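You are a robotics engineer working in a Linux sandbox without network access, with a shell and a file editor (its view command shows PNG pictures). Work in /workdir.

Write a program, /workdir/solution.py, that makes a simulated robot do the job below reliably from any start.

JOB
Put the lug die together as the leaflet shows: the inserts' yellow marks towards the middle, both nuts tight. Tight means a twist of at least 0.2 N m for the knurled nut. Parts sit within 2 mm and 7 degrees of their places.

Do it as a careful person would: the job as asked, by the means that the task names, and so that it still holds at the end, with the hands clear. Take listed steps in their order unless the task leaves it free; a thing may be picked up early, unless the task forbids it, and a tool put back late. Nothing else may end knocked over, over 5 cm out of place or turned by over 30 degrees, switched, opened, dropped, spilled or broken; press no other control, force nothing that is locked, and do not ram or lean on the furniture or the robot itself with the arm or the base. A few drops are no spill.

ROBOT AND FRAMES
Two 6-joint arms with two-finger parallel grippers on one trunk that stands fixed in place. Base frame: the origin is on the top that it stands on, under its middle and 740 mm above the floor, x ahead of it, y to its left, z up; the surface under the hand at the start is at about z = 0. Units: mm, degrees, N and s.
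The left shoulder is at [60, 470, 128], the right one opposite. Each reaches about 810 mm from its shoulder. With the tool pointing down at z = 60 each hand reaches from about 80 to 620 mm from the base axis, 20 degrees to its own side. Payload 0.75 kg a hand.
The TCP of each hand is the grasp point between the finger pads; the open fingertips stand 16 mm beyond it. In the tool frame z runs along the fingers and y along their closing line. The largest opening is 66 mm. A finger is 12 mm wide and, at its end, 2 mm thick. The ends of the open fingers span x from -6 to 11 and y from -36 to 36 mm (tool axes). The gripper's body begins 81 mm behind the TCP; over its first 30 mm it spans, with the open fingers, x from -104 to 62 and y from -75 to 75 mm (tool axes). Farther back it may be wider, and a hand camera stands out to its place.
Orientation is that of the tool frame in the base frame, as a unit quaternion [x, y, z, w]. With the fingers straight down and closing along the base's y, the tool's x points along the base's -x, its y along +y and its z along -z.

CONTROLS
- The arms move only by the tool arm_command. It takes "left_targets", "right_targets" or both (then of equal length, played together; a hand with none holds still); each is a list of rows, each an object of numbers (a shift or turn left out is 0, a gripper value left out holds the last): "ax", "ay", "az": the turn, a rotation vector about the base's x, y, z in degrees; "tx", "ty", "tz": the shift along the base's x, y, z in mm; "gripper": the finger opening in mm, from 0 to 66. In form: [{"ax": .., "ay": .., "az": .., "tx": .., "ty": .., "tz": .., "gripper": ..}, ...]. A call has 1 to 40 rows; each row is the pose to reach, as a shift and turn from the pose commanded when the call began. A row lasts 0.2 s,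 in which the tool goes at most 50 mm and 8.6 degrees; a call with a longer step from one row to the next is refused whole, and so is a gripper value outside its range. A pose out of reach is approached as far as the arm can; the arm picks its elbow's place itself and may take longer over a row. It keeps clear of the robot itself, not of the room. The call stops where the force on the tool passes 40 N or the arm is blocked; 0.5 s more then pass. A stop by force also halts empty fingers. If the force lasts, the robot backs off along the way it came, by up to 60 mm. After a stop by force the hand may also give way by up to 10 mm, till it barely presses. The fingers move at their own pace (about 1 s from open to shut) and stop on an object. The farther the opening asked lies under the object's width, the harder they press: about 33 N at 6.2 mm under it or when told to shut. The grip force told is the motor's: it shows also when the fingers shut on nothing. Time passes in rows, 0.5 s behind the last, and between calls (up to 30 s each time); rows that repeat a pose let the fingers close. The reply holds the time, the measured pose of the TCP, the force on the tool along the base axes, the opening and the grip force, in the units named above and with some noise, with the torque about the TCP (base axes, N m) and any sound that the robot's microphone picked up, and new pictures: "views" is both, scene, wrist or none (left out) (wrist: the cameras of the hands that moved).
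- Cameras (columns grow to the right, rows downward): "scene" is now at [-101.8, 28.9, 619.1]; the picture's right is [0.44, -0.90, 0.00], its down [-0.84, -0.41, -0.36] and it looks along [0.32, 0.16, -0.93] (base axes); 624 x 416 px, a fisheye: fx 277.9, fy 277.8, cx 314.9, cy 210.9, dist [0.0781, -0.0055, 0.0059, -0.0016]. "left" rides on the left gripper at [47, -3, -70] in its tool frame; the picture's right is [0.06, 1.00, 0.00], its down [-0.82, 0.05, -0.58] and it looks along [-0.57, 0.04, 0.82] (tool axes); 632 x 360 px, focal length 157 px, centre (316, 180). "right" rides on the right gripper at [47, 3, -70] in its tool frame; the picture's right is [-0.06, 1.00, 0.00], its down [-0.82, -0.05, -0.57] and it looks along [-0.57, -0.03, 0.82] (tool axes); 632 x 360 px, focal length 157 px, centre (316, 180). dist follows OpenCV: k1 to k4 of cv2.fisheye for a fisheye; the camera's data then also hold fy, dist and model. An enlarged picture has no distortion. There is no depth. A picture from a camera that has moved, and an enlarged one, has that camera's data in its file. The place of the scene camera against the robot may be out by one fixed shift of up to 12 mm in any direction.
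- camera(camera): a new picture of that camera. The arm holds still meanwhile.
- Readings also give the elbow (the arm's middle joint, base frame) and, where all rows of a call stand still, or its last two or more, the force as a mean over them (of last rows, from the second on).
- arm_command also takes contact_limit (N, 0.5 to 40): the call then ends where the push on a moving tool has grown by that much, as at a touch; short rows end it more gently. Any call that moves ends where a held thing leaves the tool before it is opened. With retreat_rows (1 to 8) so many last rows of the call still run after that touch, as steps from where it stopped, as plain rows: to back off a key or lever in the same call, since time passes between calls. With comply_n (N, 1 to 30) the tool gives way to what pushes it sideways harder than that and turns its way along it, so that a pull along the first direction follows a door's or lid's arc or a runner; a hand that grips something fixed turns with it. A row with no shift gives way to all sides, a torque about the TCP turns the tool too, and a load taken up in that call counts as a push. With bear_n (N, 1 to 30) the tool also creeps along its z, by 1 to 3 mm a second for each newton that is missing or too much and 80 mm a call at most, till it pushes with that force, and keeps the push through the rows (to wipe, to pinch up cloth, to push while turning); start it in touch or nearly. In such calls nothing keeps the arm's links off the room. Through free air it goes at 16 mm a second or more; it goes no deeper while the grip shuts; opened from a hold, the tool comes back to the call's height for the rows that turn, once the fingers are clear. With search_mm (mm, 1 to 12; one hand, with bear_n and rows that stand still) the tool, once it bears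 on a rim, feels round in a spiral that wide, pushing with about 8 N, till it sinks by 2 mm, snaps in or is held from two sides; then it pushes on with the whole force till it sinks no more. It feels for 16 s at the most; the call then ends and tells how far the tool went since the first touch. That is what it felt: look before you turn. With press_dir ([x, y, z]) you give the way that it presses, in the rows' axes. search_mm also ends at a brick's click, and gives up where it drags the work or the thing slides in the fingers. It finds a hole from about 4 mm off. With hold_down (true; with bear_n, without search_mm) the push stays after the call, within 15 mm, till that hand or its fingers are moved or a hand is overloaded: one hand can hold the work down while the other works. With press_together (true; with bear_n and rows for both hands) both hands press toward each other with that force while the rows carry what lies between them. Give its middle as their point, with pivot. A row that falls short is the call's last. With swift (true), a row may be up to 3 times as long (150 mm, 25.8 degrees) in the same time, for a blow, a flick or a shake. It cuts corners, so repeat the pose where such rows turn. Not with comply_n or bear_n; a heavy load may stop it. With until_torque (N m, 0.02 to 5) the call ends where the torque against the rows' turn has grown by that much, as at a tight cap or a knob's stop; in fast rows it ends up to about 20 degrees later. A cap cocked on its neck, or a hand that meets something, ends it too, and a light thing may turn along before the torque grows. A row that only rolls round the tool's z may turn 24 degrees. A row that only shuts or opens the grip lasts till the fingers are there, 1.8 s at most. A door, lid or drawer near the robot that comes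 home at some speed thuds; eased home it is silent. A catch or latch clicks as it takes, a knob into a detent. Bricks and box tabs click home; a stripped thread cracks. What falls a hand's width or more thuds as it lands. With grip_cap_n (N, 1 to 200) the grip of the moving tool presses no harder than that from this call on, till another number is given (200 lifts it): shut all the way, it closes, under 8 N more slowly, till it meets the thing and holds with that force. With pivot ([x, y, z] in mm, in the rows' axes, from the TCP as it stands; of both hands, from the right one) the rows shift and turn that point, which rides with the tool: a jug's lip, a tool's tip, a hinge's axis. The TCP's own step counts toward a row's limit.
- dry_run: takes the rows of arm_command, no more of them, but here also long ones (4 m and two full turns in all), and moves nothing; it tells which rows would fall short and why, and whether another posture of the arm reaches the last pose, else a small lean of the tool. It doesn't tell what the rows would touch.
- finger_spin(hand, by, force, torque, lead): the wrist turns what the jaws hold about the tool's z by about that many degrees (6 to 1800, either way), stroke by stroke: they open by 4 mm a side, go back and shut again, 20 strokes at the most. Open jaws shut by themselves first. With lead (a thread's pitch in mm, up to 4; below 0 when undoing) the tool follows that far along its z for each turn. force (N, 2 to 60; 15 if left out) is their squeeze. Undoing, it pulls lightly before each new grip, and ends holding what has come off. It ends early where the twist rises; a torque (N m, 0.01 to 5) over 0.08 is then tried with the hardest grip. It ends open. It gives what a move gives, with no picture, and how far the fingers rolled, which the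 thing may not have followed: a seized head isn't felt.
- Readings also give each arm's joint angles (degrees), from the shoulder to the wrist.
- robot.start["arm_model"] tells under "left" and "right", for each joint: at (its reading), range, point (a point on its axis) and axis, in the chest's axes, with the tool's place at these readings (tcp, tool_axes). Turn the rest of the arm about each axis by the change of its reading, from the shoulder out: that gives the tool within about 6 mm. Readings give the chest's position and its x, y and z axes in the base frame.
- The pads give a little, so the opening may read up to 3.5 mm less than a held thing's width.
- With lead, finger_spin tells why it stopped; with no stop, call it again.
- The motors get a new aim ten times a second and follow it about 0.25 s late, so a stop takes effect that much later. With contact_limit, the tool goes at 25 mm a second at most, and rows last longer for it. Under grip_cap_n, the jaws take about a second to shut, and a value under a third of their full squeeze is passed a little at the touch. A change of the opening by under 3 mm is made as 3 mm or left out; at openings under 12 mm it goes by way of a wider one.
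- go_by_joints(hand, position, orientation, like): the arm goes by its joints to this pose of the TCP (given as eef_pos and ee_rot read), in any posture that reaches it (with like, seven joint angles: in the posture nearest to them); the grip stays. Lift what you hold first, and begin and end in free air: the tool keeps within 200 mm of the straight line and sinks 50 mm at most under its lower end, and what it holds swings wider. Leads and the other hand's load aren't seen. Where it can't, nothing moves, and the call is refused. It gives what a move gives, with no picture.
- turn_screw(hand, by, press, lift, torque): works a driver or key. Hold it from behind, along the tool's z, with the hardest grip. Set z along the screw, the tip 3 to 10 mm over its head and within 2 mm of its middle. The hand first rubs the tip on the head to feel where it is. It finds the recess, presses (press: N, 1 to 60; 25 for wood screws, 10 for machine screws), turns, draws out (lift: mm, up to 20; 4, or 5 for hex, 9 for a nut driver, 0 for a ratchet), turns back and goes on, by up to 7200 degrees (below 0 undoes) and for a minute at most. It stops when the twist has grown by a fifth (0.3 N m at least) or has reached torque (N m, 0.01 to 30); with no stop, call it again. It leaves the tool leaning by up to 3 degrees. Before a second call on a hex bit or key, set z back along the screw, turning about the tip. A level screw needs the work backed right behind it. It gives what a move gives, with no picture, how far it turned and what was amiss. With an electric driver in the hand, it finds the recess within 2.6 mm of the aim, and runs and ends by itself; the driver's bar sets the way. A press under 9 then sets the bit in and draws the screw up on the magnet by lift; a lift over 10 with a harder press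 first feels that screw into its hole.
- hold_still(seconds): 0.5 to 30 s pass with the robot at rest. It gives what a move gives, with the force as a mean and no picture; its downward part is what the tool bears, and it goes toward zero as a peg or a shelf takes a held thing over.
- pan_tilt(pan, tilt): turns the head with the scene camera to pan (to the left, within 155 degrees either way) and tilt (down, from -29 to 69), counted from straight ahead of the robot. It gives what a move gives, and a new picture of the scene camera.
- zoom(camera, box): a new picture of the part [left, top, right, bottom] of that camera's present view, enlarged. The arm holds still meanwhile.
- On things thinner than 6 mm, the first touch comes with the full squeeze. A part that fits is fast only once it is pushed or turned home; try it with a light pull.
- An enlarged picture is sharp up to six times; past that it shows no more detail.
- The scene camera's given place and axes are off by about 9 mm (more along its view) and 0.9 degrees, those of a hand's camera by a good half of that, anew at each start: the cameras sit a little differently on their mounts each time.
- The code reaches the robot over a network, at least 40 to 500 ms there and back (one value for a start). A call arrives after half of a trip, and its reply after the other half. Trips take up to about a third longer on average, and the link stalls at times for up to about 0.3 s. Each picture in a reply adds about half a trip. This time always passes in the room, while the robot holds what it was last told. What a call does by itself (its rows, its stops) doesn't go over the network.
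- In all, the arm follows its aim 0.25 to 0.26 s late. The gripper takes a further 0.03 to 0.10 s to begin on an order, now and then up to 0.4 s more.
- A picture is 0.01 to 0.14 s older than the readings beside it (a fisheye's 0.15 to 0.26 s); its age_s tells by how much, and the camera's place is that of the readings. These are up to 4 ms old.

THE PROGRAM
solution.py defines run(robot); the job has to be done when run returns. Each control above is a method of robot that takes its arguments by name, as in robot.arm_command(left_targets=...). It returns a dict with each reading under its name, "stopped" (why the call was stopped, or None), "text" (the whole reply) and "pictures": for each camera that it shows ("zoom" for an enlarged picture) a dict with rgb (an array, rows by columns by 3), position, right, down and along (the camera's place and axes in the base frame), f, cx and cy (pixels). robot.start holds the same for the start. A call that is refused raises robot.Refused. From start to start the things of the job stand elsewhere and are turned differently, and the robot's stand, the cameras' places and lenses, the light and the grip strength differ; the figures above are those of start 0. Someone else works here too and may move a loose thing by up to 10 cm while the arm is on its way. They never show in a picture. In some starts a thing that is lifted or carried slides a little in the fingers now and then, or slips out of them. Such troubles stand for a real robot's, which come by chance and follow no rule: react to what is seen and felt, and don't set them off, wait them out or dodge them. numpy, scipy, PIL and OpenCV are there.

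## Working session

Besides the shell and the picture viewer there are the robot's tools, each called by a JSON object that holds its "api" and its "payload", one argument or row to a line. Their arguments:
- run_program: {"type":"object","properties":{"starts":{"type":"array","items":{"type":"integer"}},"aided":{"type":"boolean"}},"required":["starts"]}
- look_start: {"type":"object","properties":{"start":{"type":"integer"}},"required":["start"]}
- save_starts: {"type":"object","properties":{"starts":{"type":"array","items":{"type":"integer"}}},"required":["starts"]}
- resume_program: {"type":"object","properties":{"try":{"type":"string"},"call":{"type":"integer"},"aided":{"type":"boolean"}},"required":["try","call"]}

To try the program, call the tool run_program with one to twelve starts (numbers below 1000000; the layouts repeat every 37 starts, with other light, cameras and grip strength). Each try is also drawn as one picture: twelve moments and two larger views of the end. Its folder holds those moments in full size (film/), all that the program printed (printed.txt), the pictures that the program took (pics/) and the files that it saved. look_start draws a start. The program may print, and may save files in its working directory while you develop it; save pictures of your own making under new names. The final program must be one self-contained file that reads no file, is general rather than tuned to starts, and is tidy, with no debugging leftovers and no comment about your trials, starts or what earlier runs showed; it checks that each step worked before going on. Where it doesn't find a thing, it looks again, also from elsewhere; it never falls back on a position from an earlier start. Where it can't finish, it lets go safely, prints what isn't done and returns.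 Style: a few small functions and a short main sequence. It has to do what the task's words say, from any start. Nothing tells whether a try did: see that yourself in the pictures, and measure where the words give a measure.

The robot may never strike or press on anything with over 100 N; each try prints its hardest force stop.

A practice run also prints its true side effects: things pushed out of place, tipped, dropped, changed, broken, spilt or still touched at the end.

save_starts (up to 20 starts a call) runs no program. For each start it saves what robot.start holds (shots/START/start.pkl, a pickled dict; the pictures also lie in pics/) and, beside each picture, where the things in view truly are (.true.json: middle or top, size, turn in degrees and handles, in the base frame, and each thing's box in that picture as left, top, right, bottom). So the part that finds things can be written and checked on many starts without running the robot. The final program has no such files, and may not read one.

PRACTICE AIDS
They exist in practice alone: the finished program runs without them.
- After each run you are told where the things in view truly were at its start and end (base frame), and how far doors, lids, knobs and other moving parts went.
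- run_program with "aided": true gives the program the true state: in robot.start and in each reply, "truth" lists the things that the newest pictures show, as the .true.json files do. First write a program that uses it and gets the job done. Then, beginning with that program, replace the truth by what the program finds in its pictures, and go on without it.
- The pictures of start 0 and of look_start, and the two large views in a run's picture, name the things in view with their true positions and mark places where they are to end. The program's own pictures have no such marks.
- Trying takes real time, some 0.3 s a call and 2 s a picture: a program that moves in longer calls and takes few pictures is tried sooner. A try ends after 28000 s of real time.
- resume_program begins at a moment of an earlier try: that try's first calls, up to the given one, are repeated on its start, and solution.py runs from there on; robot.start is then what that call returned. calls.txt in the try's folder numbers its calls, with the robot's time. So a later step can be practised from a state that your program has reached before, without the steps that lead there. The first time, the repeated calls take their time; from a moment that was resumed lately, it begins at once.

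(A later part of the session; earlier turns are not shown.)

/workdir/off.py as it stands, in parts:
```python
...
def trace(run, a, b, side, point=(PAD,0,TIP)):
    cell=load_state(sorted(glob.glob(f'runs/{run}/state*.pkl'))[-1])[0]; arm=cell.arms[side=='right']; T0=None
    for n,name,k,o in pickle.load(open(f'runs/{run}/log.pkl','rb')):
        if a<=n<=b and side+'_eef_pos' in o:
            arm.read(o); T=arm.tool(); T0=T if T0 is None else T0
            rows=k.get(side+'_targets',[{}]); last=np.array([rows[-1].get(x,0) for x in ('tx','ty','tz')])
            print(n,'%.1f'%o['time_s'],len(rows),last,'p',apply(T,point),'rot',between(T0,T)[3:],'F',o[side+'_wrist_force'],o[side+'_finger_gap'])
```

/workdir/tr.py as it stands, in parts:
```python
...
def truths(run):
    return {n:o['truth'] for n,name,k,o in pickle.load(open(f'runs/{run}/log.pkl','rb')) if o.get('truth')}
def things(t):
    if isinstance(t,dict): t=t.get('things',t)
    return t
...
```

View /workdir/v/a.png

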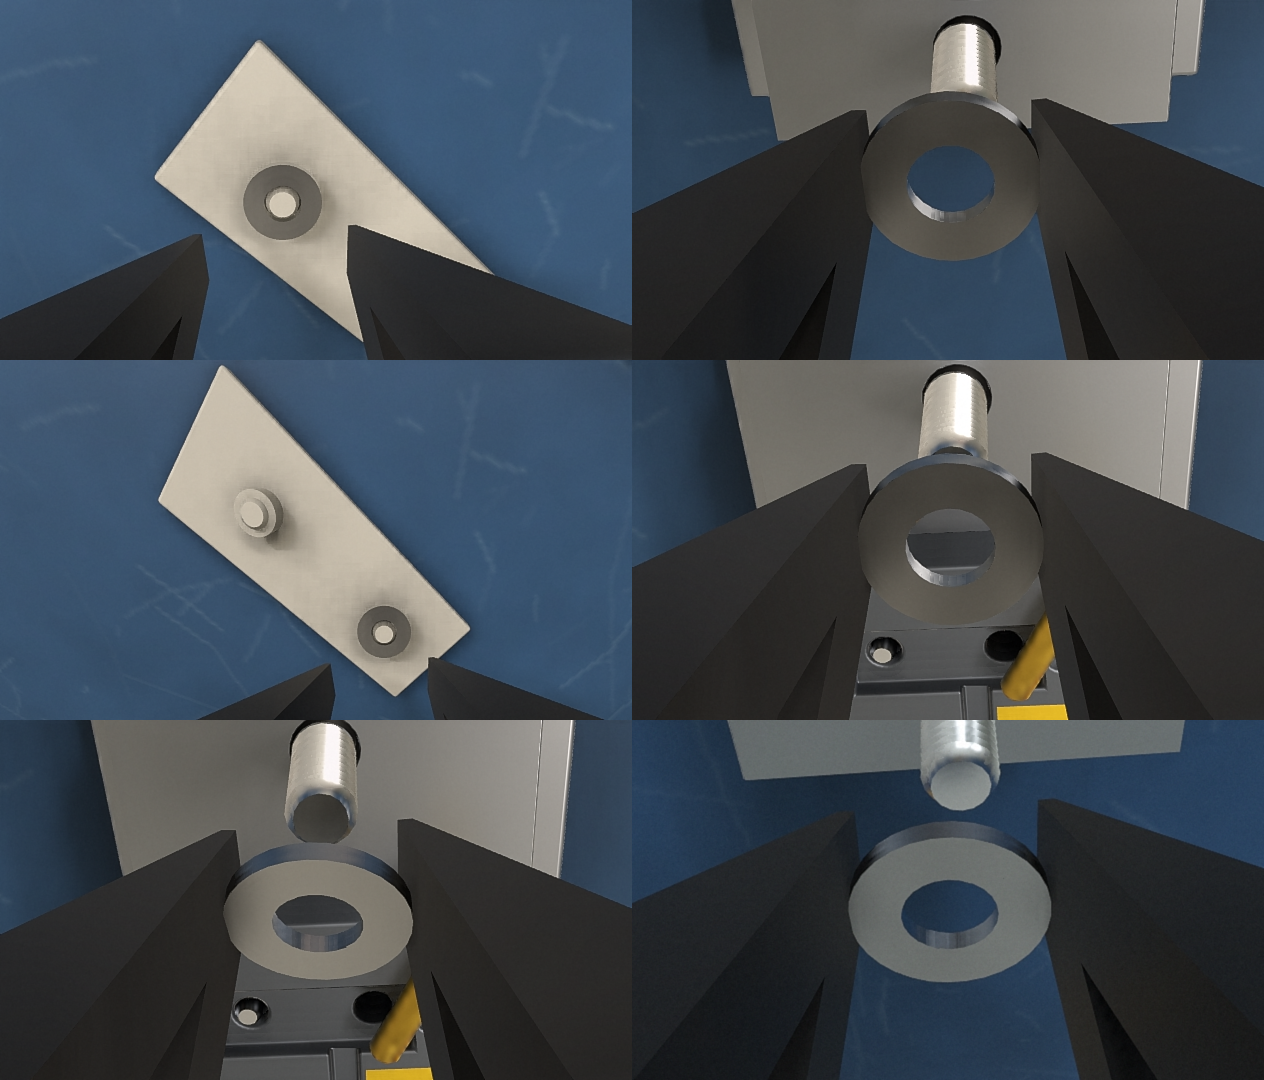

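```bash
cd /workdir && python3 - <<'E'
from tr import *
trace('028_start0',1064,1074,'right'); print()
trace('028_start0',1090,1104,'right'); print()
trace('028_start0',1121,1124,'right'); trace('028_start0',1254,1257,'right'); print()
trace('028_start19',1000,1006,'right'); print(); trace('028_start19',1038,1044,'right');print(); trace('028_start2',878,883,'right')
for run in ('028_start0','028_start19'):
    T=truths(run)
    for n in sorted(T):
        if 960<n<1130:
            print(run,n,[(t['name'][:6],t['centre'],t.get('tilt'),t.get('size')) for t in things(T[n]) if t['name'] in('washer',)])
E
```

```text
1064 1886.9 3 [-2.73 -0.21 -8.16] p [ 365.8  -280.58   34.77] rot [0. 0. 0.] F [-0.3, -1.4, -0.7] 26.5
1065 1888.2 2 [-0.09 -0.03 -8.  ] p [ 367.12 -279.28   32.68] rot [ 0.56 -0.8   0.16] F [2.1, 1.0, 4.1] 26.5
1066 1889.5 2 [-0.83 -0.72 -7.98] p [ 366.3  -279.78   24.97] rot [ 0.59 -0.78  0.12] F [1.2, 0.7, 4.2] 26.5
1067 1890.8 2 [-0.39 -0.44 -6.7 ] p [ 365.88 -279.3    17.76] rot [ 0.49 -0.67  0.29] F [2.9, 0.6, 4.3] 26.5
1068 1892.2 2 [-0.21 -0.65 -3.43] p [ 365.67 -279.83   14.87] rot [ 0.54 -0.77  0.21] F [2.4, 1.6, 3.5] 26.5
1069 1893.5 2 [-0.11 -0.34 -2.11] p [ 365.34 -280.41   12.67] rot [ 0.55 -0.76  0.23] F [1.4, 1.9, 3.6] 26.5
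1070 1894.8 2 [ 0.06 -0.01 -1.11] p [ 365.61 -280.29   10.97] rot [ 0.55 -0.76  0.25] F [1.1, 1.2, 4.7] 26.5
1071 1896.1 2 [-0.09 -0.08 -0.99] p [ 365.26 -280.74    9.44] rot [ 0.39 -0.56  0.25] F [1.6, 1.5, 3.6] 26.5
1072 1897.8 3 [0. 0. 0.] p [ 364.94 -280.97    8.73] rot [ 0.26 -0.47  0.26] F [-2.4, -0.9, 4.9] 16.8
1073 1899.7 5 [ 0.53  1.77 34.19] p [ 362.24 -282.3    34.6 ] rot [ 0.13 -0.08  0.38] F [-0.1, 0.2, -1.9] 16.8
1074 1902.4 8 [-2.96 -0.39 75.07] p [ 362.12 -281.46  110.44] rot [ 0.06 -0.09  0.1 ] F [1.7, 0.8, -1.1] 16.8

1090 1926.2 2 [-0.28 -0.05 -0.98] p [ 239.54 -121.96   78.  ] rot [0. 0. 0.] F [-0.5, -1.0, 14.3] 16.4
1091 1927.5 2 [-0.26  0.08 -0.99] p [ 239.24 -122.26   77.5 ] rot [0.   0.   0.01] F [-0.3, 0.3, 16.7] 16.4
1092 1928.9 2 [-0.1   0.24 -0.99] p [ 239.73 -122.6    75.8 ] rot [-0.16 -0.01  0.02] F [2.4, 2.3, 18.9] 16.4
1093 1930.2 2 [-0.36  0.41 -1.  ] p [ 239.73 -122.7    75.5 ] rot [-0.16 -0.01  0.02] F [-0.2, -0.8, 17.9] 16.4
1094 1931.5 2 [-0.36  0.46 -1.  ] p [ 239.45 -123.09   75.33] rot [-0.22 -0.1   0.03] F [-2.3, -7.4, 14.3] 16.4
1095 1932.8 2 [-0.19  0.67 -1.  ] p [ 239.47 -123.09   74.85] rot [-0.29 -0.18  0.03] F [-2.5, -8.5, 16.5] 16.4
1096 1934.1 2 [-0.07  0.4  -4.  ] p [ 239.3  -123.     66.23] rot [-1.04  0.16 -0.08] F [-0.6, -1.7, 16.6] 16.4
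1097 1935.4 2 [-0.06  0.3  -1.12] p [ 239.3  -123.     66.23] rot [-1.04  0.16 -0.08] F [1.7, -3.4, 17.8] 16.4
1098 1936.7 2 [-0.06  0.3  -1.12] p [ 239.3  -123.     66.23] rot [-1.04  0.16 -0.08] F [0.5, -4.0, 21.0] 16.4
1099 1938.0 2 [-0.06  0.3  -1.12] p [ 239.3  -123.1    66.23] rot [-1.04  0.16 -0.08] F [1.8, -2.8, 22.4] 16.4
1100 1939.3 2 [-0.07  0.35 -1.12] p [ 239.31 -122.96   66.15] rot [-0.95  0.09 -0.07] F [0.5, -6.5, 24.0] 16.4
1101 1943.0 14 [0. 0. 0.] p [ 239.35 -122.88   66.21] rot [-0.83 -0.14 -0.06] F [-1.3, -8.5, 19.8] 16.4
1102 1946.7 14 [0. 0. 0.] p [ 239.35 -122.84   66.24] rot [-0.74 -0.21 -0.06] F [-0.4, -10.5, 19.2] 16.4
1103 1950.4 14 [0. 0. 0.] p [ 239.44 -122.78   66.21] rot [-0.82 -0.13 -0.22] F [0.6, -4.8, 25.0] 16.4
1104 1952.3 5 [ 3.31  1.45 41.51] p [ 239.24 -121.64   87.11] rot [-1.1   0.25  0.12] F [2.2, 3.1, -0.4] 16.4

1121 1977.5 2 [ 0.07  0.02 -4.  ] p [ 238.7  -119.96   68.26] rot [0. 0. 0.] F [1.2, -0.6, 6.8] 16.4
1122 1978.8 2 [ 0.04  0.01 -2.07] p [ 238.8  -119.86   68.26] rot [-0. -0. -0.] F [2.7, -2.1, 14.6] 16.4
1123 1980.1 2 [ 0.04  0.01 -2.07] p [ 238.78 -119.85   68.15] rot [0.16 0.01 0.08] F [2.1, -3.5, 19.5] 16.4
1124 1983.8 14 [0. 0. 0.] p [ 238.88 -119.77   68.3 ] rot [ 0.48 -0.08 -0.18] F [0.6, -3.9, 16.7] 16.4
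1254 2202.7 2 [ 0.08  0.04 -3.99] p [ 239.01 -118.51   68.74] rot [0. 0. 0.] F [0.4, -5.6, 14.2] 16.0
1255 2204.0 2 [ 0.07  0.03 -3.39] p [ 239.11 -118.43   68.71] rot [ 0.43 -0.14 -0.27] F [0.4, -8.0, 21.4] 16.0
1256 2205.3 2 [ 0.05  0.03 -3.31] p [ 239.18 -118.34   68.79] rot [ 0.49 -0.02 -0.42] F [-4.8, -11.9, 19.8] 16.0
1257 2209.0 14 [0. 0. 0.] p [ 239.25 -118.25   68.76] rot [ 0.56  0.09 -0.48] F [-4.6, -13.8, 24.0] 16.0

1000 1474.8 2 [-0.2  -0.12 -0.99] p [ 10.05 -93.77  78.51] rot [0. 0. 0.] F [1.9, -0.7, 14.1] 16.1
1001 1475.8 2 [-0.14 -0.28 -0.98] p [  9.82 -94.28  77.22] rot [-0.14  0.17 -0.01] F [4.2, -5.5, 12.6] 16.4
1002 1476.8 2 [-0.03 -0.04 -4.  ] p [ 10.03 -94.1   75.71] rot [-0.3   0.19 -0.01] F [3.0, -4.5, 16.1] 16.1
1003 1477.8 2 [-0.03 -0.04 -4.  ] p [  9.98 -93.43  73.12] rot [-0.07  0.07 -0.03] F [4.6, -3.1, 18.8] 16.4
1004 1478.7 2 [-0.07 -0.24 -3.99] p [  9.88 -93.93  66.83] rot [-0.36  0.26 -0.14] F [3.1, -2.0, 20.1] 7.1
1005 1480.1 3 [0. 0. 0.] p [  2.51 -92.09  66.88] rot [0.18 0.85 0.17] F [-3.4, 1.3, 14.3] 26.4
1006 1481.7 5 [-5.22  4.45 45.03] p [  3.29 -91.37  94.72] rot [-0.33  0.83 -0.06] F [-0.2, 2.9, -1.5] 27.3

1038 1527.2 2 [-0.04 -0.04 -4.  ] p [   5.46 -221.     75.42] rot [0. 0. 0.] F [3.4, -1.8, 17.2] 16.1
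1039 1528.2 2 [-0.04 -0.04 -4.  ] p [   6.26 -220.77   68.58] rot [-0.48 -0.19 -0.04] F [-4.7, 0.9, 7.2] 9.0
1040 1529.1 2 [-0.14 -0.07 -1.33] p [   5.52 -220.82   68.32] rot [-0.4   0.05 -0.05] F [3.0, -0.9, 13.3] 7.8
1041 1530.1 2 [-0.01 -0.01 -1.07] p [   5.51 -220.58   68.04] rot [-0.39  0.2  -0.05] F [3.1, -1.3, 13.3] 7.8
1042 1531.1 2 [-0.01 -0.01 -1.  ] p [   5.43 -220.37   67.34] rot [-0.31  0.12 -0.06] F [2.9, -2.7, 15.9] 7.8
1043 1532.5 3 [0. 0. 0.] p [  -0.97 -220.14   66.46] rot [-0.26  0.86  0.16] F [-5.4, 0.6, 15.6] 25.7
1044 1534.0 5 [-3.91  3.37 39.38] p [  -1.55 -218.32   96.83] rot [-0.04  0.74  0.14] F [1.3, 2.7, -0.1] 26.7

878 1202.9 2 [-0.14  0.2  -1.  ] p [229.65  24.52  76.32] rot [0. 0. 0.] F [0.5, 0.0, 4.0] 16.8
879 1203.9 2 [ 0.    0.01 -4.01] p [229.86  24.62  70.37] rot [-0.33  0.01 -0.08] F [-0.5, -2.1, 1.9] 16.8
880 1204.9 2 [ 0.    0.   -3.21] p [230.09  24.59  69.27] rot [-0.4  -0.08 -0.02] F [-0.8, -1.5, 5.9] 16.8
881 1205.8 2 [-0.01  0.01 -2.11] p [229.86  24.68  67.96] rot [-0.41 -0.25 -0.04] F [-0.1, -2.2, 6.9] 16.8
882 1206.8 2 [ 0.  0. -1.] p [229.95  24.48  67.07] rot [-0.41 -0.25 -0.04] F [-0.5, -2.8, 10.6] 16.8
883 1208.2 3 [0. 0. 0.] p [232.52  25.7   67.32] rot [ 0.17 -0.31 -0.13] F [2.1, 2.4, 10.3] 26.7
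028_start0 961 [('washer', [366.0, -280.0, 15.0], 0, [18.0, 17.0, 2.0]), ('washer', [353.0, -328.0, 15.0], 0, [18.0, 17.0, 2.0])]
028_start0 962 [('washer', [366.0, -280.0, 15.0], 0, [18.0, 17.0, 2.0]), ('washer', [353.0, -328.0, 15.0], 0, [18.0, 17.0, 2.0])]
028_start0 963 [('washer', [366.0, -280.0, 15.0], 0, [18.0, 17.0, 2.0])]
028_start0 964 [('washer', [366.0, -280.0, 15.0], 0, [18.0, 17.0, 2.0])]
028_start0 965 [('washer', [366.0, -280.0, 15.0], 0, [18.0, 17.0, 2.0])]
028_start0 966 [('washer', [366.0, -280.0, 15.0], 0, [18.0, 17.0, 2.0])]
028_start0 967 [('washer', [366.0, -280.0, 15.0], 0, [18.0, 17.0, 2.0]), ('washer', [353.0, -328.0, 15.0], 0, [18.0, 17.0, 2.0])]
028_start0 968 [('washer', [366.0, -280.0, 15.0], 0, [18.0, 17.0, 2.0]), ('washer', [353.0, -328.0, 15.0], 0, [18.0, 17.0, 2.0])]
028_start0 969 [('washer', [366.0, -280.0, 15.0], 0, [18.0, 17.0, 2.0]), ('washer', [353.0, -328.0, 15.0], 0, [18.0, 17.0, 2.0])]
028_start0 970 [('washer', [366.0, -280.0, 15.0], 0, [18.0, 17.0, 2.0]), ('washer', [353.0, -328.0, 15.0], 0, [18.0, 17.0, 2.0])]
028_start0 971 [('washer', [366.0, -280.0, 15.0], 0, [18.0, 17.0, 2.0]), ('washer', [353.0, -328.0, 15.0], 0, [18.0, 17.0, 2.0])]
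028_start0 972 [('washer', [366.0, -280.0, 15.0], 0, [18.0, 17.0, 2.0]), ('washer', [353.0, -328.0, 15.0], 0, [18.0, 17.0, 2.0])]
028_start0 973 [('washer', [366.0, -280.0, 15.0], 0, [18.0, 17.0, 2.0]), ('washer', [353.0, -328.0, 15.0], 0, [18.0, 17.0, 2.0])]
028_start0 974 [('washer', [366.0, -280.0, 15.0], 0, [18.0, 17.0, 2.0]), ('washer', [353.0, -328.0, 15.0], 0, [18.0, 17.0, 2.0])]
028_start0 975 [('washer', [366.0, -280.0, 15.0], 0, [18.0, 17.0, 2.0]), ('washer', [353.0, -328.0, 15.0], 0, [18.0, 17.0, 2.0])]
028_start0 976 [('washer', [366.0, -280.0, 15.0], 0, [18.0, 17.0, 2.0]), ('washer', [353.0, -328.0, 15.0], 0, [18.0, 17.0, 2.0])]
028_start0 977 [('washer', [366.0, -280.0, 15.0], 0, [18.0, 17.0, 2.0]), ('washer', [353.0, -328.0, 15.0], 0, [18.0, 17.0, 2.0])]
028_start0 978 [('washer', [366.0, -280.0, 15.0], 0, [18.0, 17.0, 2.0]), ('washer', [353.0, -328.0, 15.0], 0, [18.0, 17.0, 2.0])]
028_start0 979 [('washer', [366.0, -280.0, 15.0], 0, [18.0, 17.0, 2.0]), ('washer', [353.0, -328.0, 15.0], 0, [18.0, 17.0, 2.0])]
028_start0 980 [('washer', [366.0, -280.0, 15.0], 0, [18.0, 17.0, 2.0]), ('washer', [353.0, -328.0, 15.0], 0, [18.0, 17.0, 2.0])]
028_start0 981 [('washer', [366.0, -280.0, 15.0], 0, [18.0, 17.0, 2.0]), ('washer', [353.0, -328.0, 15.0], 0, [18.0, 17.0, 2.0])]
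028_start0 982 [('washer', [366.0, -280.0, 15.0], 0, [18.0, 17.0, 2.0]), ('washer', [353.0, -328.0, 15.0], 0, [18.0, 17.0, 2.0])]
028_start0 983 [('washer', [366.0, -280.0, 15.0], 0, [18.0, 17.0, 2.0]), ('washer', [353.0, -328.0, 15.0], 0, [18.0, 17.0, 2.0])]
028_start0 984 [('washer', [366.0, -280.0, 15.0], 0, [18.0, 17.0, 2.0]), ('washer', [353.0, -328.0, 15.0], 0, [18.0, 17.0, 2.0])]
028_start0 985 [('washer', [366.0, -280.0, 15.0], 0, [18.0, 17.0, 2.0]), ('washer', [353.0, -328.0, 15.0], 0, [18.0, 17.0, 2.0])]
028_start0 986 [('washer', [366.0, -280.0, 15.0], 0, [18.0, 17.0, 2.0]), ('washer', [353.0, -328.0, 15.0], 0, [18.0, 17.0, 2.0])]
028_start0 987 [('washer', [366.0, -280.0, 15.0], 0, [18.0, 17.0, 2.0]), ('washer', [353.0, -328.0, 15.0], 0, [18.0, 17.0, 2.0])]
028_start0 988 [('washer', [366.0, -280.0, 15.0], 0, [18.0, 17.0, 2.0]), ('washer', [353.0, -328.0, 15.0], 0, [18.0, 17.0, 2.0])]
028_start0 989 [('washer', [366.0, -280.0, 15.0], 0, [18.0, 17.0, 2.0]), ('washer', [353.0, -328.0, 15.0], 0, [18.0, 17.0, 2.0])]
028_start0 990 [('washer', [366.0, -280.0, 15.0], 0, [18.0, 17.0, 2.0]), ('washer', [353.0, -328.0, 15.0], 0, [18.0, 17.0, 2.0])]
028_start0 991 [('washer', [366.0, -280.0, 15.0], 0, [18.0, 17.0, 2.0]), ('washer', [353.0, -328.0, 15.0], 0, [18.0, 17.0, 2.0])]
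028_start0 992 [('washer', [366.0, -280.0, 15.0], 0, [18.0, 17.0, 2.0]), ('washer', [353.0, -328.0, 15.0], 0, [18.0, 17.0, 2.0])]
028_start0 993 [('washer', [366.0, -280.0, 15.0], 0, [18.0, 17.0, 2.0]), ('washer', [353.0, -328.0, 15.0], 0, [18.0, 17.0, 2.0])]
028_start0 994 [('washer', [366.0, -280.0, 15.0], 0, [18.0, 17.0, 2.0]), ('washer', [353.0, -328.0, 15.0], 0, [18.0, 17.0, 2.0])]
028_start0 995 [('washer', [366.0, -280.0, 15.0], 0, [18.0, 17.0, 2.0]), ('washer', [353.0, -328.0, 15.0], 0, [18.0, 17.0, 2.0])]
028_start0 996 [('washer', [366.0, -280.0, 15.0], 0, [18.0, 17.0, 2.0]), ('washer', [353.0, -328.0, 15.0], 0, [18.0, 17.0, 2.0])]
028_start0 997 [('washer', [366.0, -280.0, 15.0], 0, [18.0, 17.0, 2.0]), ('washer', [353.0, -328.0, 15.0], 0, [18.0, 17.0, 2.0])]
028_start0 998 [('washer', [366.0, -280.0, 15.0], 0, [18.0, 17.0, 2.0]), ('washer', [353.0, -328.0, 15.0], 0, [18.0, 17.0, 2.0])]
028_start0 999 [('washer', [366.0, -280.0, 15.0], 0, [18.0, 17.0, 2.0]), ('washer', [353.0, -328.0, 15.0], 0, [18.0, 17.0, 2.0])]
028_start0 1000 []
028_start0 1001 []
028_start0 1002 []
028_start0 1003 []
028_start0 1004 []
028_start0 1005 []
028_start0 1006 []
028_start0 1007 []
028_start0 1008 []
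028_start0 1009 []
028_start0 1010 []
028_start0 1011 []
028_start0 1012 []
028_start0 1013 []
028_start0 1014 []
028_start0 1015 []
028_start0 1016 []
028_start0 1017 []
028_start0 1018 []
028_start0 1019 []
028_start0 1020 []
028_start0 1021 []
028_start0 1022 []
028_start0 1023 [('washer', [366.0, -280.0, 15.0], 0, [18.0, 17.0, 2.0])]
028_start0 1024 [('washer', [366.0, -280.0, 15.0], 0, [18.0, 17.0, 2.0])]
028_start0 1025 [('washer', [366.0, -280.0, 15.0], 0, [18.0, 17.0, 2.0])]
028_start0 1026 [('washer', [366.0, -280.0, 15.0], 0, [18.0, 17.0, 2.0])]
028_start0 1027 [('washer', [366.0, -280.0, 15.0], 0, [18.0, 17.0, 2.0]), ('washer', [353.0, -328.0, 15.0], 0, [18.0, 17.0, 2.0])]
028_start0 1028 [('washer', [366.0, -280.0, 15.0], 0, [18.0, 17.0, 2.0]), ('washer', [353.0, -328.0, 15.0], 0, [18.0, 17.0, 2.0])]
028_start0 1029 [('washer', [366.0, -280.0, 15.0], 0, [18.0, 17.0, 2.0]), ('washer', [353.0, -328.0, 15.0], 0, [18.0, 17.0, 2.0])]
028_start0 1030 [('washer', [366.0, -280.0, 15.0], 0, [18.0, 17.0, 2.0]), ('washer', [353.0, -328.0, 15.0], 0, [18.0, 17.0, 2.0])]
028_start0 1031 [('washer', [366.0, -280.0, 15.0], 0, [18.0, 17.0, 2.0]), ('washer', [353.0, -328.0, 15.0], 0, [18.0, 17.0, 2.0])]
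028_start0 1032 [('washer', [366.0, -280.0, 15.0], 0, [18.0, 17.0, 2.0]), ('washer', [353.0, -328.0, 15.0], 0, [18.0, 17.0, 2.0])]
028_start0 1033 [('washer', [366.0, -280.0, 15.0], 0, [18.0, 17.0, 2.0]), ('washer', [353.0, -328.0, 15.0], 0, [18.0, 17.0, 2.0])]
028_start0 1034 [('washer', [366.0, -280.0, 15.0], 0, [18.0, 17.0, 2.0]), ('washer', [353.0, -328.0, 15.0], 0, [18.0, 17.0, 2.0])]
028_start0 1035 [('washer', [366.0, -280.0, 15.0], 0, [18.0, 17.0, 2.0]), ('washer', [353.0, -328.0, 15.0], 0, [18.0, 17.0, 2.0])]
028_start0 1036 [('washer', [366.0, -280.0, 15.0], 0, [18.0, 17.0, 2.0]), ('washer', [353.0, -328.0, 15.0], 0, [18.0, 17.0, 2.0])]
028_start0 1037 [('washer', [364.0, -281.0, 15.0], 0, [18.0, 17.0, 2.0]), ('washer', [351.0, -329.0, 42.0], 0, [18.0, 17.0, 2.0])]
028_start0 1038 [('washer', [364.0, -281.0, 15.0], 0, [18.0, 17.0, 2.0]), ('washer', [350.0, -328.0, 115.0], 0, [18.0, 17.0, 2.0])]
028_start0 1039 [('washer', [364.0, -281.0, 15.0], 0, [18.0, 17.0, 2.0]), ('washer', [205.0, -5.0, 115.0], 0, [18.0, 17.0, 2.0])]
028_start0 1040 [('washer', [364.0, -281.0, 15.0], 0, [18.0, 17.0, 2.0]), ('washer', [205.0, -3.0, 102.0], 0, [18.0, 17.0, 2.0])]
028_start0 1041 [('washer', [364.0, -281.0, 15.0], 0, [18.0, 17.0, 2.0]), ('washer', [205.0, -3.0, 102.0], 0, [18.0, 17.0, 2.0])]
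028_start0 1042 [('washer', [364.0, -281.0, 15.0], 0, [18.0, 17.0, 2.0]), ('washer', [205.0, -3.0, 102.0], 0, [18.0, 17.0, 2.0])]
028_start0 1043 [('washer', [364.0, -281.0, 15.0], 0, [18.0, 17.0, 2.0]), ('washer', [204.0, -4.0, 100.0], 1, [18.0, 17.0, 2.0])]
028_start0 1044 [('washer', [364.0, -281.0, 15.0], 0, [18.0, 17.0, 2.0]), ('washer', [205.0, -1.0, 99.0], 1, [18.0, 17.0, 2.0])]
028_start0 1045 [('washer', [364.0, -281.0, 15.0], 0, [18.0, 17.0, 2.0]), ('washer', [205.0, -2.0, 92.0], 1, [18.0, 17.0, 2.0])]
028_start0 1046 [('washer', [364.0, -281.0, 15.0], 0, [18.0, 17.0, 2.0]), ('washer', [204.0, -2.0, 90.0], 1, [18.0, 17.0, 2.0])]
028_start0 1047 [('washer', [364.0, -281.0, 15.0], 0, [18.0, 17.0, 2.0]), ('washer', [203.0, -3.0, 86.0], 1, [18.0, 17.0, 2.0])]
028_start0 1048 [('washer', [364.0, -281.0, 15.0], 0, [18.0, 17.0, 2.0]), ('washer', [204.0, -3.0, 86.0], 1, [18.0, 17.0, 2.0])]
028_start0 1049 [('washer', [364.0, -281.0, 15.0], 0, [18.0, 17.0, 2.0]), ('washer', [204.0, -2.0, 85.0], 1, [18.0, 17.0, 2.0])]
028_start0 1050 [('washer', [364.0, -281.0, 15.0], 0, [18.0, 17.0, 2.0]), ('washer', [204.0, -2.0, 84.0], 1, [18.0, 17.0, 2.0])]
028_start0 1051 [('washer', [364.0, -281.0, 15.0], 0, [18.0, 17.0, 2.0]), ('washer', [204.0, -3.0, 83.0], 1, [18.0, 17.0, 2.0])]
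028_start0 1052 [('washer', [364.0, -281.0, 15.0], 0, [18.0, 17.0, 2.0]), ('washer', [204.0, -2.0, 82.0], 1, [18.0, 17.0, 2.0])]
028_start0 1053 [('washer', [364.0, -281.0, 15.0], 0, [18.0, 17.0, 2.0]), ('washer', [204.0, -2.0, 81.0], 1, [18.0, 17.0, 2.0])]
028_start0 1054 [('washer', [364.0, -281.0, 15.0], 0, [18.0, 17.0, 2.0]), ('washer', [204.0, -3.0, 78.0], 1, [18.0, 17.0, 2.0])]
028_start0 1055 [('washer', [364.0, -281.0, 15.0], 0, [18.0, 17.0, 2.0]), ('washer', [204.0, -3.0, 74.0], 1, [18.0, 17.0, 2.0])]
< truncated lines 155-234 >
...0, [18.0, 17.0, 2.0])]
028_start19 967 [('washer', [314.0, -200.0, 15.0], 0, [18.0, 17.0, 2.0])]
028_start19 968 [('washer', [314.0, -200.0, 15.0], 0, [18.0, 17.0, 2.0])]
028_start19 969 [('washer', [314.0, -200.0, 15.0], 0, [18.0, 17.0, 2.0])]
028_start19 970 [('washer', [314.0, -200.0, 15.0], 0, [18.0, 17.0, 2.0])]
028_start19 971 [('washer', [314.0, -200.0, 15.0], 0, [18.0, 17.0, 2.0])]
028_start19 972 [('washer', [314.0, -200.0, 15.0], 0, [18.0, 17.0, 2.0]), ('washer', [315.0, -250.0, 15.0], 0, [18.0, 17.0, 2.0])]
028_start19 973 [('washer', [314.0, -200.0, 15.0], 0, [18.0, 17.0, 2.0]), ('washer', [315.0, -250.0, 15.0], 0, [18.0, 17.0, 2.0])]
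028_start19 974 [('washer', [314.0, -200.0, 15.0], 0, [18.0, 17.0, 2.0]), ('washer', [315.0, -250.0, 15.0], 0, [18.0, 17.0, 2.0])]
028_start19 975 [('washer', [314.0, -200.0, 15.0], 0, [18.0, 17.0, 2.0]), ('washer', [315.0, -250.0, 15.0], 0, [18.0, 17.0, 2.0])]
028_start19 976 [('washer', [314.0, -200.0, 15.0], 0, [18.0, 17.0, 2.0]), ('washer', [315.0, -250.0, 15.0], 0, [18.0, 17.0, 2.0])]
028_start19 977 [('washer', [314.0, -200.0, 15.0], 0, [18.0, 17.0, 2.0]), ('washer', [315.0, -250.0, 15.0], 0, [18.0, 17.0, 2.0])]
028_start19 978 [('washer', [314.0, -200.0, 15.0], 0, [18.0, 17.0, 2.0]), ('washer', [315.0, -250.0, 15.0], 0, [18.0, 17.0, 2.0])]
028_start19 979 [('washer', [314.0, -200.0, 15.0], 0, [18.0, 17.0, 2.0]), ('washer', [315.0, -250.0, 15.0], 0, [18.0, 17.0, 2.0])]
028_start19 980 [('washer', [314.0, -200.0, 15.0], 0, [18.0, 17.0, 2.0]), ('washer', [315.0, -250.0, 15.0], 0, [18.0, 17.0, 2.0])]
028_start19 981 [('washer', [314.0, -200.0, 44.0], 1, [18.0, 17.0, 2.0]), ('washer', [315.0, -250.0, 15.0], 0, [18.0, 17.0, 2.0])]
028_start19 982 [('washer', [314.0, -202.0, 112.0], 1, [18.0, 17.0, 2.0]), ('washer', [315.0, -250.0, 15.0], 0, [18.0, 17.0, 2.0])]
028_start19 983 [('washer', [11.0, -96.0, 119.0], 1, [18.0, 17.0, 2.0]), ('washer', [315.0, -250.0, 15.0], 0, [18.0, 17.0, 2.0])]
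028_start19 984 [('washer', [8.0, -95.0, 99.0], 0, [18.0, 17.0, 2.0]), ('washer', [315.0, -250.0, 15.0], 0, [18.0, 17.0, 2.0])]
028_start19 985 [('washer', [8.0, -95.0, 99.0], 0, [18.0, 17.0, 2.0]), ('washer', [315.0, -250.0, 15.0], 0, [18.0, 17.0, 2.0])]
028_start19 986 [('washer', [8.0, -95.0, 99.0], 0, [18.0, 17.0, 2.0])]
028_start19 987 [('washer', [11.0, -95.0, 97.0], 1, [18.0, 17.0, 2.0])]
028_start19 988 [('washer', [11.0, -93.0, 97.0], 1, [18.0, 17.0, 2.0])]
028_start19 989 [('washer', [11.0, -94.0, 92.0], 1, [18.0, 17.0, 2.0])]
028_start19 990 [('washer', [11.0, -94.0, 89.0], 1, [18.0, 17.0, 2.0])]
028_start19 991 [('washer', [11.0, -95.0, 87.0], 1, [18.0, 17.0, 2.0])]
028_start19 992 [('washer', [11.0, -95.0, 87.0], 2, [18.0, 17.0, 2.0])]
028_start19 993 [('washer', [11.0, -95.0, 87.0], 3, [18.0, 17.0, 2.0])]
028_start19 994 [('washer', [11.0, -95.0, 86.0], 15, [18.0, 17.0, 2.0])]
028_start19 995 [('washer', [11.0, -95.0, 86.0], 24, [18.0, 17.0, 2.0])]
028_start19 996 [('washer', [11.0, -95.0, 85.0], 27, [18.0, 17.0, 2.0])]
028_start19 997 [('washer', [11.0, -95.0, 85.0], 29, [18.0, 17.0, 2.0])]
028_start19 998 [('washer', [11.0, -95.0, 85.0], 37, [18.0, 17.0, 2.0])]
028_start19 999 [('washer', [11.0, -95.0, 85.0], 39, [18.0, 17.0, 2.0])]
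028_start19 1000 [('washer', [11.0, -95.0, 84.0], 41, [18.0, 17.0, 2.0])]
028_start19 1001 [('washer', [10.0, -95.0, 84.0], 52, [18.0, 17.0, 2.0])]
028_start19 1002 [('washer', [10.0, -95.0, 84.0], 59, [18.0, 17.0, 2.0])]
028_start19 1003 [('washer', [10.0, -95.0, 83.0], 64, [18.0, 17.0, 2.0])]
028_start19 1004 [('washer', [-21.0, -52.0, 9.0], 89, [18.0, 17.0, 2.0])]
028_start19 1005 [('washer', [-52.0, -54.0, 9.0], 90, [18.0, 17.0, 2.0])]
028_start19 1006 [('washer', [-52.0, -54.0, 9.0], 90, [18.0, 17.0, 2.0])]
028_start19 1007 [('washer', [-52.0, -54.0, 9.0], 90, [18.0, 17.0, 2.0])]
028_start19 1008 [('washer', [-52.0, -54.0, 9.0], 90, [18.0, 17.0, 2.0])]
028_start19 1009 [('washer', [-52.0, -54.0, 9.0], 90, [18.0, 17.0, 2.0])]
028_start19 1010 [('washer', [-52.0, -54.0, 9.0], 90, [18.0, 17.0, 2.0])]
028_start19 1011 [('washer', [-52.0, -54.0, 9.0], 90, [18.0, 17.0, 2.0]), ('washer', [315.0, -250.0, 15.0], 0, [18.0, 17.0, 2.0])]
028_start19 1012 [('washer', [-52.0, -54.0, 9.0], 90, [18.0, 17.0, 2.0]), ('washer', [315.0, -250.0, 15.0], 0, [18.0, 17.0, 2.0])]
028_start19 1013 [('washer', [-52.0, -54.0, 9.0], 90, [18.0, 17.0, 2.0]), ('washer', [315.0, -250.0, 15.0], 0, [18.0, 17.0, 2.0])]
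028_start19 1014 [('washer', [-52.0, -54.0, 9.0], 90, [18.0, 17.0, 2.0]), ('washer', [315.0, -250.0, 15.0], 0, [18.0, 17.0, 2.0])]
028_start19 1015 [('washer', [-52.0, -54.0, 9.0], 90, [18.0, 17.0, 2.0]), ('washer', [315.0, -250.0, 15.0], 0, [18.0, 17.0, 2.0])]
028_start19 1016 [('washer', [-52.0, -54.0, 9.0], 90, [18.0, 17.0, 2.0]), ('washer', [315.0, -250.0, 15.0], 0, [18.0, 17.0, 2.0])]
028_start19 1017 [('washer', [-52.0, -54.0, 9.0], 90, [18.0, 17.0, 2.0]), ('washer', [315.0, -250.0, 15.0], 0, [18.0, 17.0, 2.0])]
028_start19 1018 [('washer', [-52.0, -54.0, 9.0], 90, [18.0, 17.0, 2.0]), ('washer', [315.0, -250.0, 15.0], 0, [18.0, 17.0, 2.0])]
028_start19 1019 [('washer', [-52.0, -54.0, 9.0], 90, [18.0, 17.0, 2.0]), ('washer', [315.0, -250.0, 15.0], 1, [18.0, 17.0, 2.0])]
028_start19 1020 [('washer', [-52.0, -54.0, 9.0], 90, [18.0, 17.0, 2.0]), ('washer', [315.0, -249.0, 44.0], 1, [18.0, 17.0, 2.0])]
028_start19 1021 [('washer', [-52.0, -54.0, 9.0], 90, [18.0, 17.0, 2.0]), ('washer', [315.0, -249.0, 113.0], 1, [18.0, 17.0, 2.0])]
028_start19 1022 [('washer', [-52.0, -54.0, 9.0], 90, [18.0, 17.0, 2.0]), ('washer', [5.0, -224.0, 118.0], 1, [18.0, 17.0, 2.0])]
028_start19 1023 [('washer', [-52.0, -54.0, 9.0], 90, [18.0, 17.0, 2.0]), ('washer', [6.0, -223.0, 99.0], 1, [18.0, 17.0, 2.0])]
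028_start19 1024 [('washer', [-52.0, -54.0, 9.0], 90, [18.0, 17.0, 2.0])]
028_start19 1025 [('washer', [-52.0, -54.0, 9.0], 90, [18.0, 17.0, 2.0])]
028_start19 1026 [('washer', [-52.0, -54.0, 9.0], 90, [18.0, 17.0, 2.0])]
028_start19 1027 [('washer', [-52.0, -54.0, 9.0], 90, [18.0, 17.0, 2.0])]
028_start19 1028 [('washer', [-52.0, -54.0, 9.0], 90, [18.0, 17.0, 2.0])]
028_start19 1029 [('washer', [-52.0, -54.0, 9.0], 90, [18.0, 17.0, 2.0])]
028_start19 1030 [('washer', [-52.0, -54.0, 9.0], 90, [18.0, 17.0, 2.0])]
028_start19 1031 [('washer', [-52.0, -54.0, 9.0], 90, [18.0, 17.0, 2.0])]
028_start19 1032 [('washer', [-52.0, -54.0, 9.0], 90, [18.0, 17.0, 2.0])]
028_start19 1033 [('washer', [-52.0, -54.0, 9.0], 90, [18.0, 17.0, 2.0])]
028_start19 1034 [('washer', [-52.0, -54.0, 9.0], 90, [18.0, 17.0, 2.0])]
028_start19 1035 [('washer', [-52.0, -54.0, 9.0], 90, [18.0, 17.0, 2.0])]
028_start19 1036 [('washer', [-52.0, -54.0, 9.0], 90, [18.0, 17.0, 2.0])]
028_start19 1037 [('washer', [-52.0, -54.0, 9.0], 90, [18.0, 17.0, 2.0])]
028_start19 1038 [('washer', [-52.0, -54.0, 9.0], 90, [18.0, 17.0, 2.0])]
028_start19 1039 [('washer', [-52.0, -54.0, 9.0], 90, [18.0, 17.0, 2.0])]
028_start19 1040 [('washer', [-52.0, -54.0, 9.0], 90, [18.0, 17.0, 2.0])]
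028_start19 1041 [('washer', [-52.0, -54.0, 9.0], 90, [18.0, 17.0, 2.0])]
028_start19 1042 [('washer', [-52.0, -54.0, 9.0], 90, [18.0, 17.0, 2.0])]
028_start19 1043 [('washer', [-52.0, -54.0, 9.0], 90, [18.0, 17.0, 2.0])]
028_start19 1044 [('washer', [-52.0, -54.0, 9.0], 90, [18.0, 17.0, 2.0])]
028_start19 1045 [('washer', [-52.0, -54.0, 9.0], 90, [18.0, 17.0, 2.0])]
028_start19 1046 [('washer', [-52.0, -54.0, 9.0], 90, [18.0, 17.0, 2.0])]
028_start19 1047 [('washer', [-52.0, -54.0, 9.0], 90, [18.0, 17.0, 2.0])]
028_start19 1048 [('washer', [-52.0, -54.0, 9.0], 90, [18.0, 17.0, 2.0])]
028_start19 1049 [('washer', [-52.0, -54.0, 9.0], 90, [18.0, 17.0, 2.0]), ('washer', [10.0, -218.0, 75.0], 90, [18.0, 17.0, 2.0])]
028_start19 1050 [('washer', [-52.0, -54.0, 9.0], 90, [18.0, 17.0, 2.0]), ('washer', [10.0, -218.0, 75.0], 90, [18.0, 17.0, 2.0])]
028_start19 1051 [('washer', [-52.0, -54.0, 9.0], 90, [18.0, 17.0, 2.0]), ('washer', [10.0, -218.0, 75.0], 90, [18.0, 17.0, 2.0])]
028_start19 1052 [('washer', [-52.0, -54.0, 9.0], 90, [18.0, 17.0, 2.0]), ('washer', [10.0, -218.0, 75.0], 90, [18.0, 17.0, 2.0])]
028_start19 1053 [('washer', [-52.0, -54.0, 9.0], 90, [18.0, 17.0, 2.0]), ('washer', [10.0, -218.0, 75.0], 90, [18.0, 17.0, 2.0])]
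028_start19 1054 [('washer', [-52.0, -54.0, 9.0], 90, [18.0, 17.0, 2.0]), ('washer', [10.0, -218.0, 75.0], 90, [18.0, 17.0, 2.0])]
028_start19 1055 [('washer', [-52.0, -54.0, 9.0], 90, [18.0, 17.0, 2.0]), ('washer', [10.0, -218.0, 75.0], 90, [18.0, 17.0, 2.0])]
028_start19 1056 [('washer', [-52.0, -54.0, 9.0], 90, [18.0, 17.0, 2.0]), ('washer', [10.0, -218.0, 75.0], 90, [18.0, 17.0, 2.0])]
028_start19 1057 [('washer', [-52.0, -54.0, 9.0], 90, [18.0, 17.0, 2.0]), ('washer', [10.0, -218.0, 75.0], 90, [18.0, 17.0, 2.0])]
028_start19 1058 [('washer', [-52.0, -54.0, 9.0], 90, [18.0, 17.0, 2.0]), ('washer', [10.0, -218.0, 75.0], 90, [18.0, 17.0, 2.0])]
028_start19 1059 [('washer', [-52.0, -54.0, 9.0], 90, [18.0, 17.0, 2.0]), ('washer', [10.0, -218.0, 75.0], 90, [18.0, 17.0, 2.0])]
028_start19 1060 [('washer', [-52.0, -54.0, 9.0], 90, [18.0, 17.0, 2.0]), ('washer', [10.0, -218.0, 75.0], 90, [18.0, 17.0, 2.0])]
028_start19 1061 [('washer', [-52.0, -54.0, 9.0], 90, [18.0, 17.0, 2.0]), ('washer', [10.0, -218.0, 75.0], 90, [18.0, 17.0, 2.0])]
028_start19 1062 [('washer', [-52.0, -54.0, 9.0], 90, [18.0, 17.0, 2.0]), ('washer', [10.0, -218.0, 75.0], 90, [18.0, 17.0, 2.0])]
028_start19 1063 [('washer', [-52.0, -54.0, 9.0], 90, [18.0, 17.0, 2.0]), ('washer', [10.0, -218.0, 75.0], 90, [18.0, 17.0, 2.0])]
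028_start19 1064 [('washer', [-52.0, -54.0, 9.0], 90, [18.0, 17.0, 2.0]), ('washer', [10.0, -218.0, 75.0], 90, [18.0, 17.0, 2.0])]
028_start19 1065 [('washer', [-52.0, -54.0, 9.0], 90, [18.0, 17.0, 2.0])]
028_start19 1066 [('washer', [-52.0, -54.0, 9.0], 90, [18.0, 17.0, 2.0])]
028_start19 1067 [('washer', [-52.0, -54.0, 9.0], 90, [18.0, 17.0, 2.0])]
028_start19 1068 [('washer', [-52.0, -54.0, 9.0], 90, [18.0, 17.0, 2.0])]
028_start19 1069 [('washer', [-52.0, -54.0, 9.0], 90, [18.0, 17.0, 2.0])]
028_start19 1070 [('washer', [-52.0, -54.0, 9.0], 90, [18.0, 17.0, 2.0])]
028_start19 1071 [('washer', [-52.0, -54.0, 9.0], 90, [18.0, 17.0, 2.0])]
028_start19 1072 [('washer', [-52.0, -54.0, 9.0], 90, [18.0, 17.0, 2.0])]
028_start19 1073 [('washer', [-52.0, -54.0, 9.0], 90, [18.0, 17.0, 2.0])]
028_start19 1074 [('washer', [-52.0, -54.0, 9.0], 90, [18.0, 17.0, 2.0])]
028_start19 1075 [('washer', [-52.0, -54.0, 9.0], 90, [18.0, 17.0, 2.0])]
028_start19 1076 [('washer', [-52.0, -54.0, 9.0], 90, [18.0, 17.0, 2.0])]
028_start19 1077 [('washer', [-52.0, -54.0, 9.0], 90, [18.0, 17.0, 2.0])]
028_start19 1078 [('washer', [-52.0, -54.0, 9.0], 90, [18.0, 17.0, 2.0])]
028_start19 1079 [('washer', [-52.0, -54.0, 9.0], 90, [18.0, 17.0, 2.0])]
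028_start19 1080 [('washer', [-52.0, -54.0, 9.0], 90, [18.0, 17.0, 2.0])]
028_start19 1081 [('washer', [-52.0, -54.0, 9.0], 90, [18.0, 17.0, 2.0])]
028_start19 1082 [('washer', [-52.0, -54.0, 9.0], 90, [18.0, 17.0, 2.0])]
028_start19 1083 [('washer', [-52.0, -54.0, 9.0], 90, [18.0, 17.0, 2.0])]
028_start19 1084 [('washer', [-52.0, -54.0, 9.0], 90, [18.0, 17.0, 2.0])]
028_start19 1085 [('washer', [-52.0, -54.0, 9.0], 90, [18.0, 17.0, 2.0])]
028_start19 1086 [('washer', [-52.0, -54.0, 9.0], 90, [18.0, 17.0, 2.0])]
028_start19 1087 [('washer', [-52.0, -54.0, 9.0], 90, [18.0, 17.0, 2.0]), ('washer', [10.0, -218.0, 75.0], 90, [18.0, 17.0, 2.0])]
028_start19 1088 [('washer', [-52.0, -54.0, 9.0], 90, [18.0, 17.0, 2.0]), ('washer', [10.0, -218.0, 75.0], 90, [18.0, 17.0, 2.0])]
028_start19 1089 [('washer', [-52.0, -54.0, 9.0], 90, [18.0, 17.0, 2.0]), ('washer', [10.0, -218.0, 75.0], 90, [18.0, 17.0, 2.0])]
028_start19 1090 [('washer', [-52.0, -54.0, 9.0], 90, [18.0, 17.0, 2.0]), ('washer', [10.0, -218.0, 75.0], 90, [18.0, 17.0, 2.0])]
028_start19 1091 [('washer', [-52.0, -54.0, 9.0], 90, [18.0, 17.0, 2.0]), ('washer', [10.0, -218.0, 75.0], 90, [18.0, 17.0, 2.0])]
028_start19 1092 [('washer', [-52.0, -54.0, 9.0], 90, [18.0, 17.0, 2.0]), ('washer', [10.0, -218.0, 75.0], 90, [18.0, 17.0, 2.0])]
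028_start19 1093 [('washer', [-52.0, -54.0, 9.0], 90, [18.0, 17.0, 2.0]), ('washer', [10.0, -218.0, 75.0], 90, [18.0, 17.0, 2.0])]
028_start19 1094 [('washer', [-52.0, -54.0, 9.0], 90, [18.0, 17.0, 2.0]), ('washer', [10.0, -218.0, 75.0], 90, [18.0, 17.0, 2.0])]
028_start19 1095 [('washer', [-52.0, -54.0, 9.0], 90, [18.0, 17.0, 2.0]), ('washer', [10.0, -218.0, 75.0], 90, [18.0, 17.0, 2.0])]
028_start19 1096 [('washer', [-52.0, -54.0, 9.0], 90, [18.0, 17.0, 2.0]), ('washer', [10.0, -218.0, 75.0], 90, [18.0, 17.0, 2.0])]
028_start19 1097 [('washer', [-52.0, -54.0, 9.0], 90, [18.0, 17.0, 2.0]), ('washer', [10.0, -218.0, 75.0], 90, [18.0, 17.0, 2.0])]
028_start19 1098 [('washer', [-52.0, -54.0, 9.0], 90, [18.0, 17.0, 2.0]), ('washer', [10.0, -218.0, 75.0], 90, [18.0, 17.0, 2.0])]
028_start19 1099 [('washer', [-52.0, -54.0, 9.0], 90, [18.0, 17.0, 2.0]), ('washer', [10.0, -218.0, 75.0], 90, [18.0, 17.0, 2.0])]
028_start19 1100 [('washer', [-52.0, -54.0, 9.0], 90, [18.0, 17.0, 2.0]), ('washer', [10.0, -218.0, 75.0], 90, [18.0, 17.0, 2.0])]
028_start19 1101 [('washer', [-52.0, -54.0, 9.0], 90, [18.0, 17.0, 2.0]), ('washer', [10.0, -218.0, 75.0], 90, [18.0, 17.0, 2.0])]
028_start19 1102 [('washer', [-52.0, -54.0, 9.0], 90, [18.0, 17.0, 2.0])]
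028_start19 1103 [('washer', [-52.0, -54.0, 9.0], 90, [18.0, 17.0, 2.0])]
028_start19 1104 [('washer', [-52.0, -54.0, 9.0], 90, [18.0, 17.0, 2.0])]
028_start19 1105 [('washer', [-52.0, -54.0, 9.0], 90, [18.0, 17.0, 2.0])]
028_start19 1106 [('washer', [-52.0, -54.0, 9.0], 90, [18.0, 17.0, 2.0])]
028_start19 1107 [('washer', [-52.0, -54.0, 9.0], 90, [18.0, 17.0, 2.0])]
028_start19 1108 [('washer', [-52.0, -54.0, 9.0], 90, [18.0, 17.0, 2.0])]
028_start19 1109 [('washer', [-52.0, -54.0, 9.0], 90, [18.0, 17.0, 2.0])]
028_start19 1110 [('washer', [-52.0, -54.0, 9.0], 90, [18.0, 17.0, 2.0])]
028_start19 1111 [('washer', [-52.0, -54.0, 9.0], 90, [18.0, 17.0, 2.0])]
028_start19 1112 [('washer', [-52.0, -54.0, 9.0], 90, [18.0, 17.0, 2.0])]
028_start19 1113 [('washer', [-52.0, -54.0, 9.0], 90, [18.0, 17.0, 2.0])]
028_start19 1114 [('washer', [-52.0, -54.0, 9.0], 90, [18.0, 17.0, 2.0])]
028_start19 1115 [('washer', [-52.0, -54.0, 9.0], 90, [18.0, 17.0, 2.0])]
028_start19 1116 [('washer', [-52.0, -54.0, 9.0], 90, [18.0, 17.0, 2.0])]
028_start19 1117 [('washer', [-52.0, -54.0, 9.0], 90, [18.0, 17.0, 2.0])]
028_start19 1118 [('washer', [-52.0, -54.0, 9.0], 90, [18.0, 17.0, 2.0])]
028_start19 1119 [('washer', [-52.0, -54.0, 9.0], 90, [18.0, 17.0, 2.0])]
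028_start19 1120 [('washer', [-52.0, -54.0, 9.0], 90, [18.0, 17.0, 2.0])]
028_start19 1121 []
028_start19 1122 []
028_start19 1123 []
028_start19 1124 []
028_start19 1125 []
028_start19 1126 []
028_start19 1127 []
028_start19 1128 []
028_start19 1129 []
```

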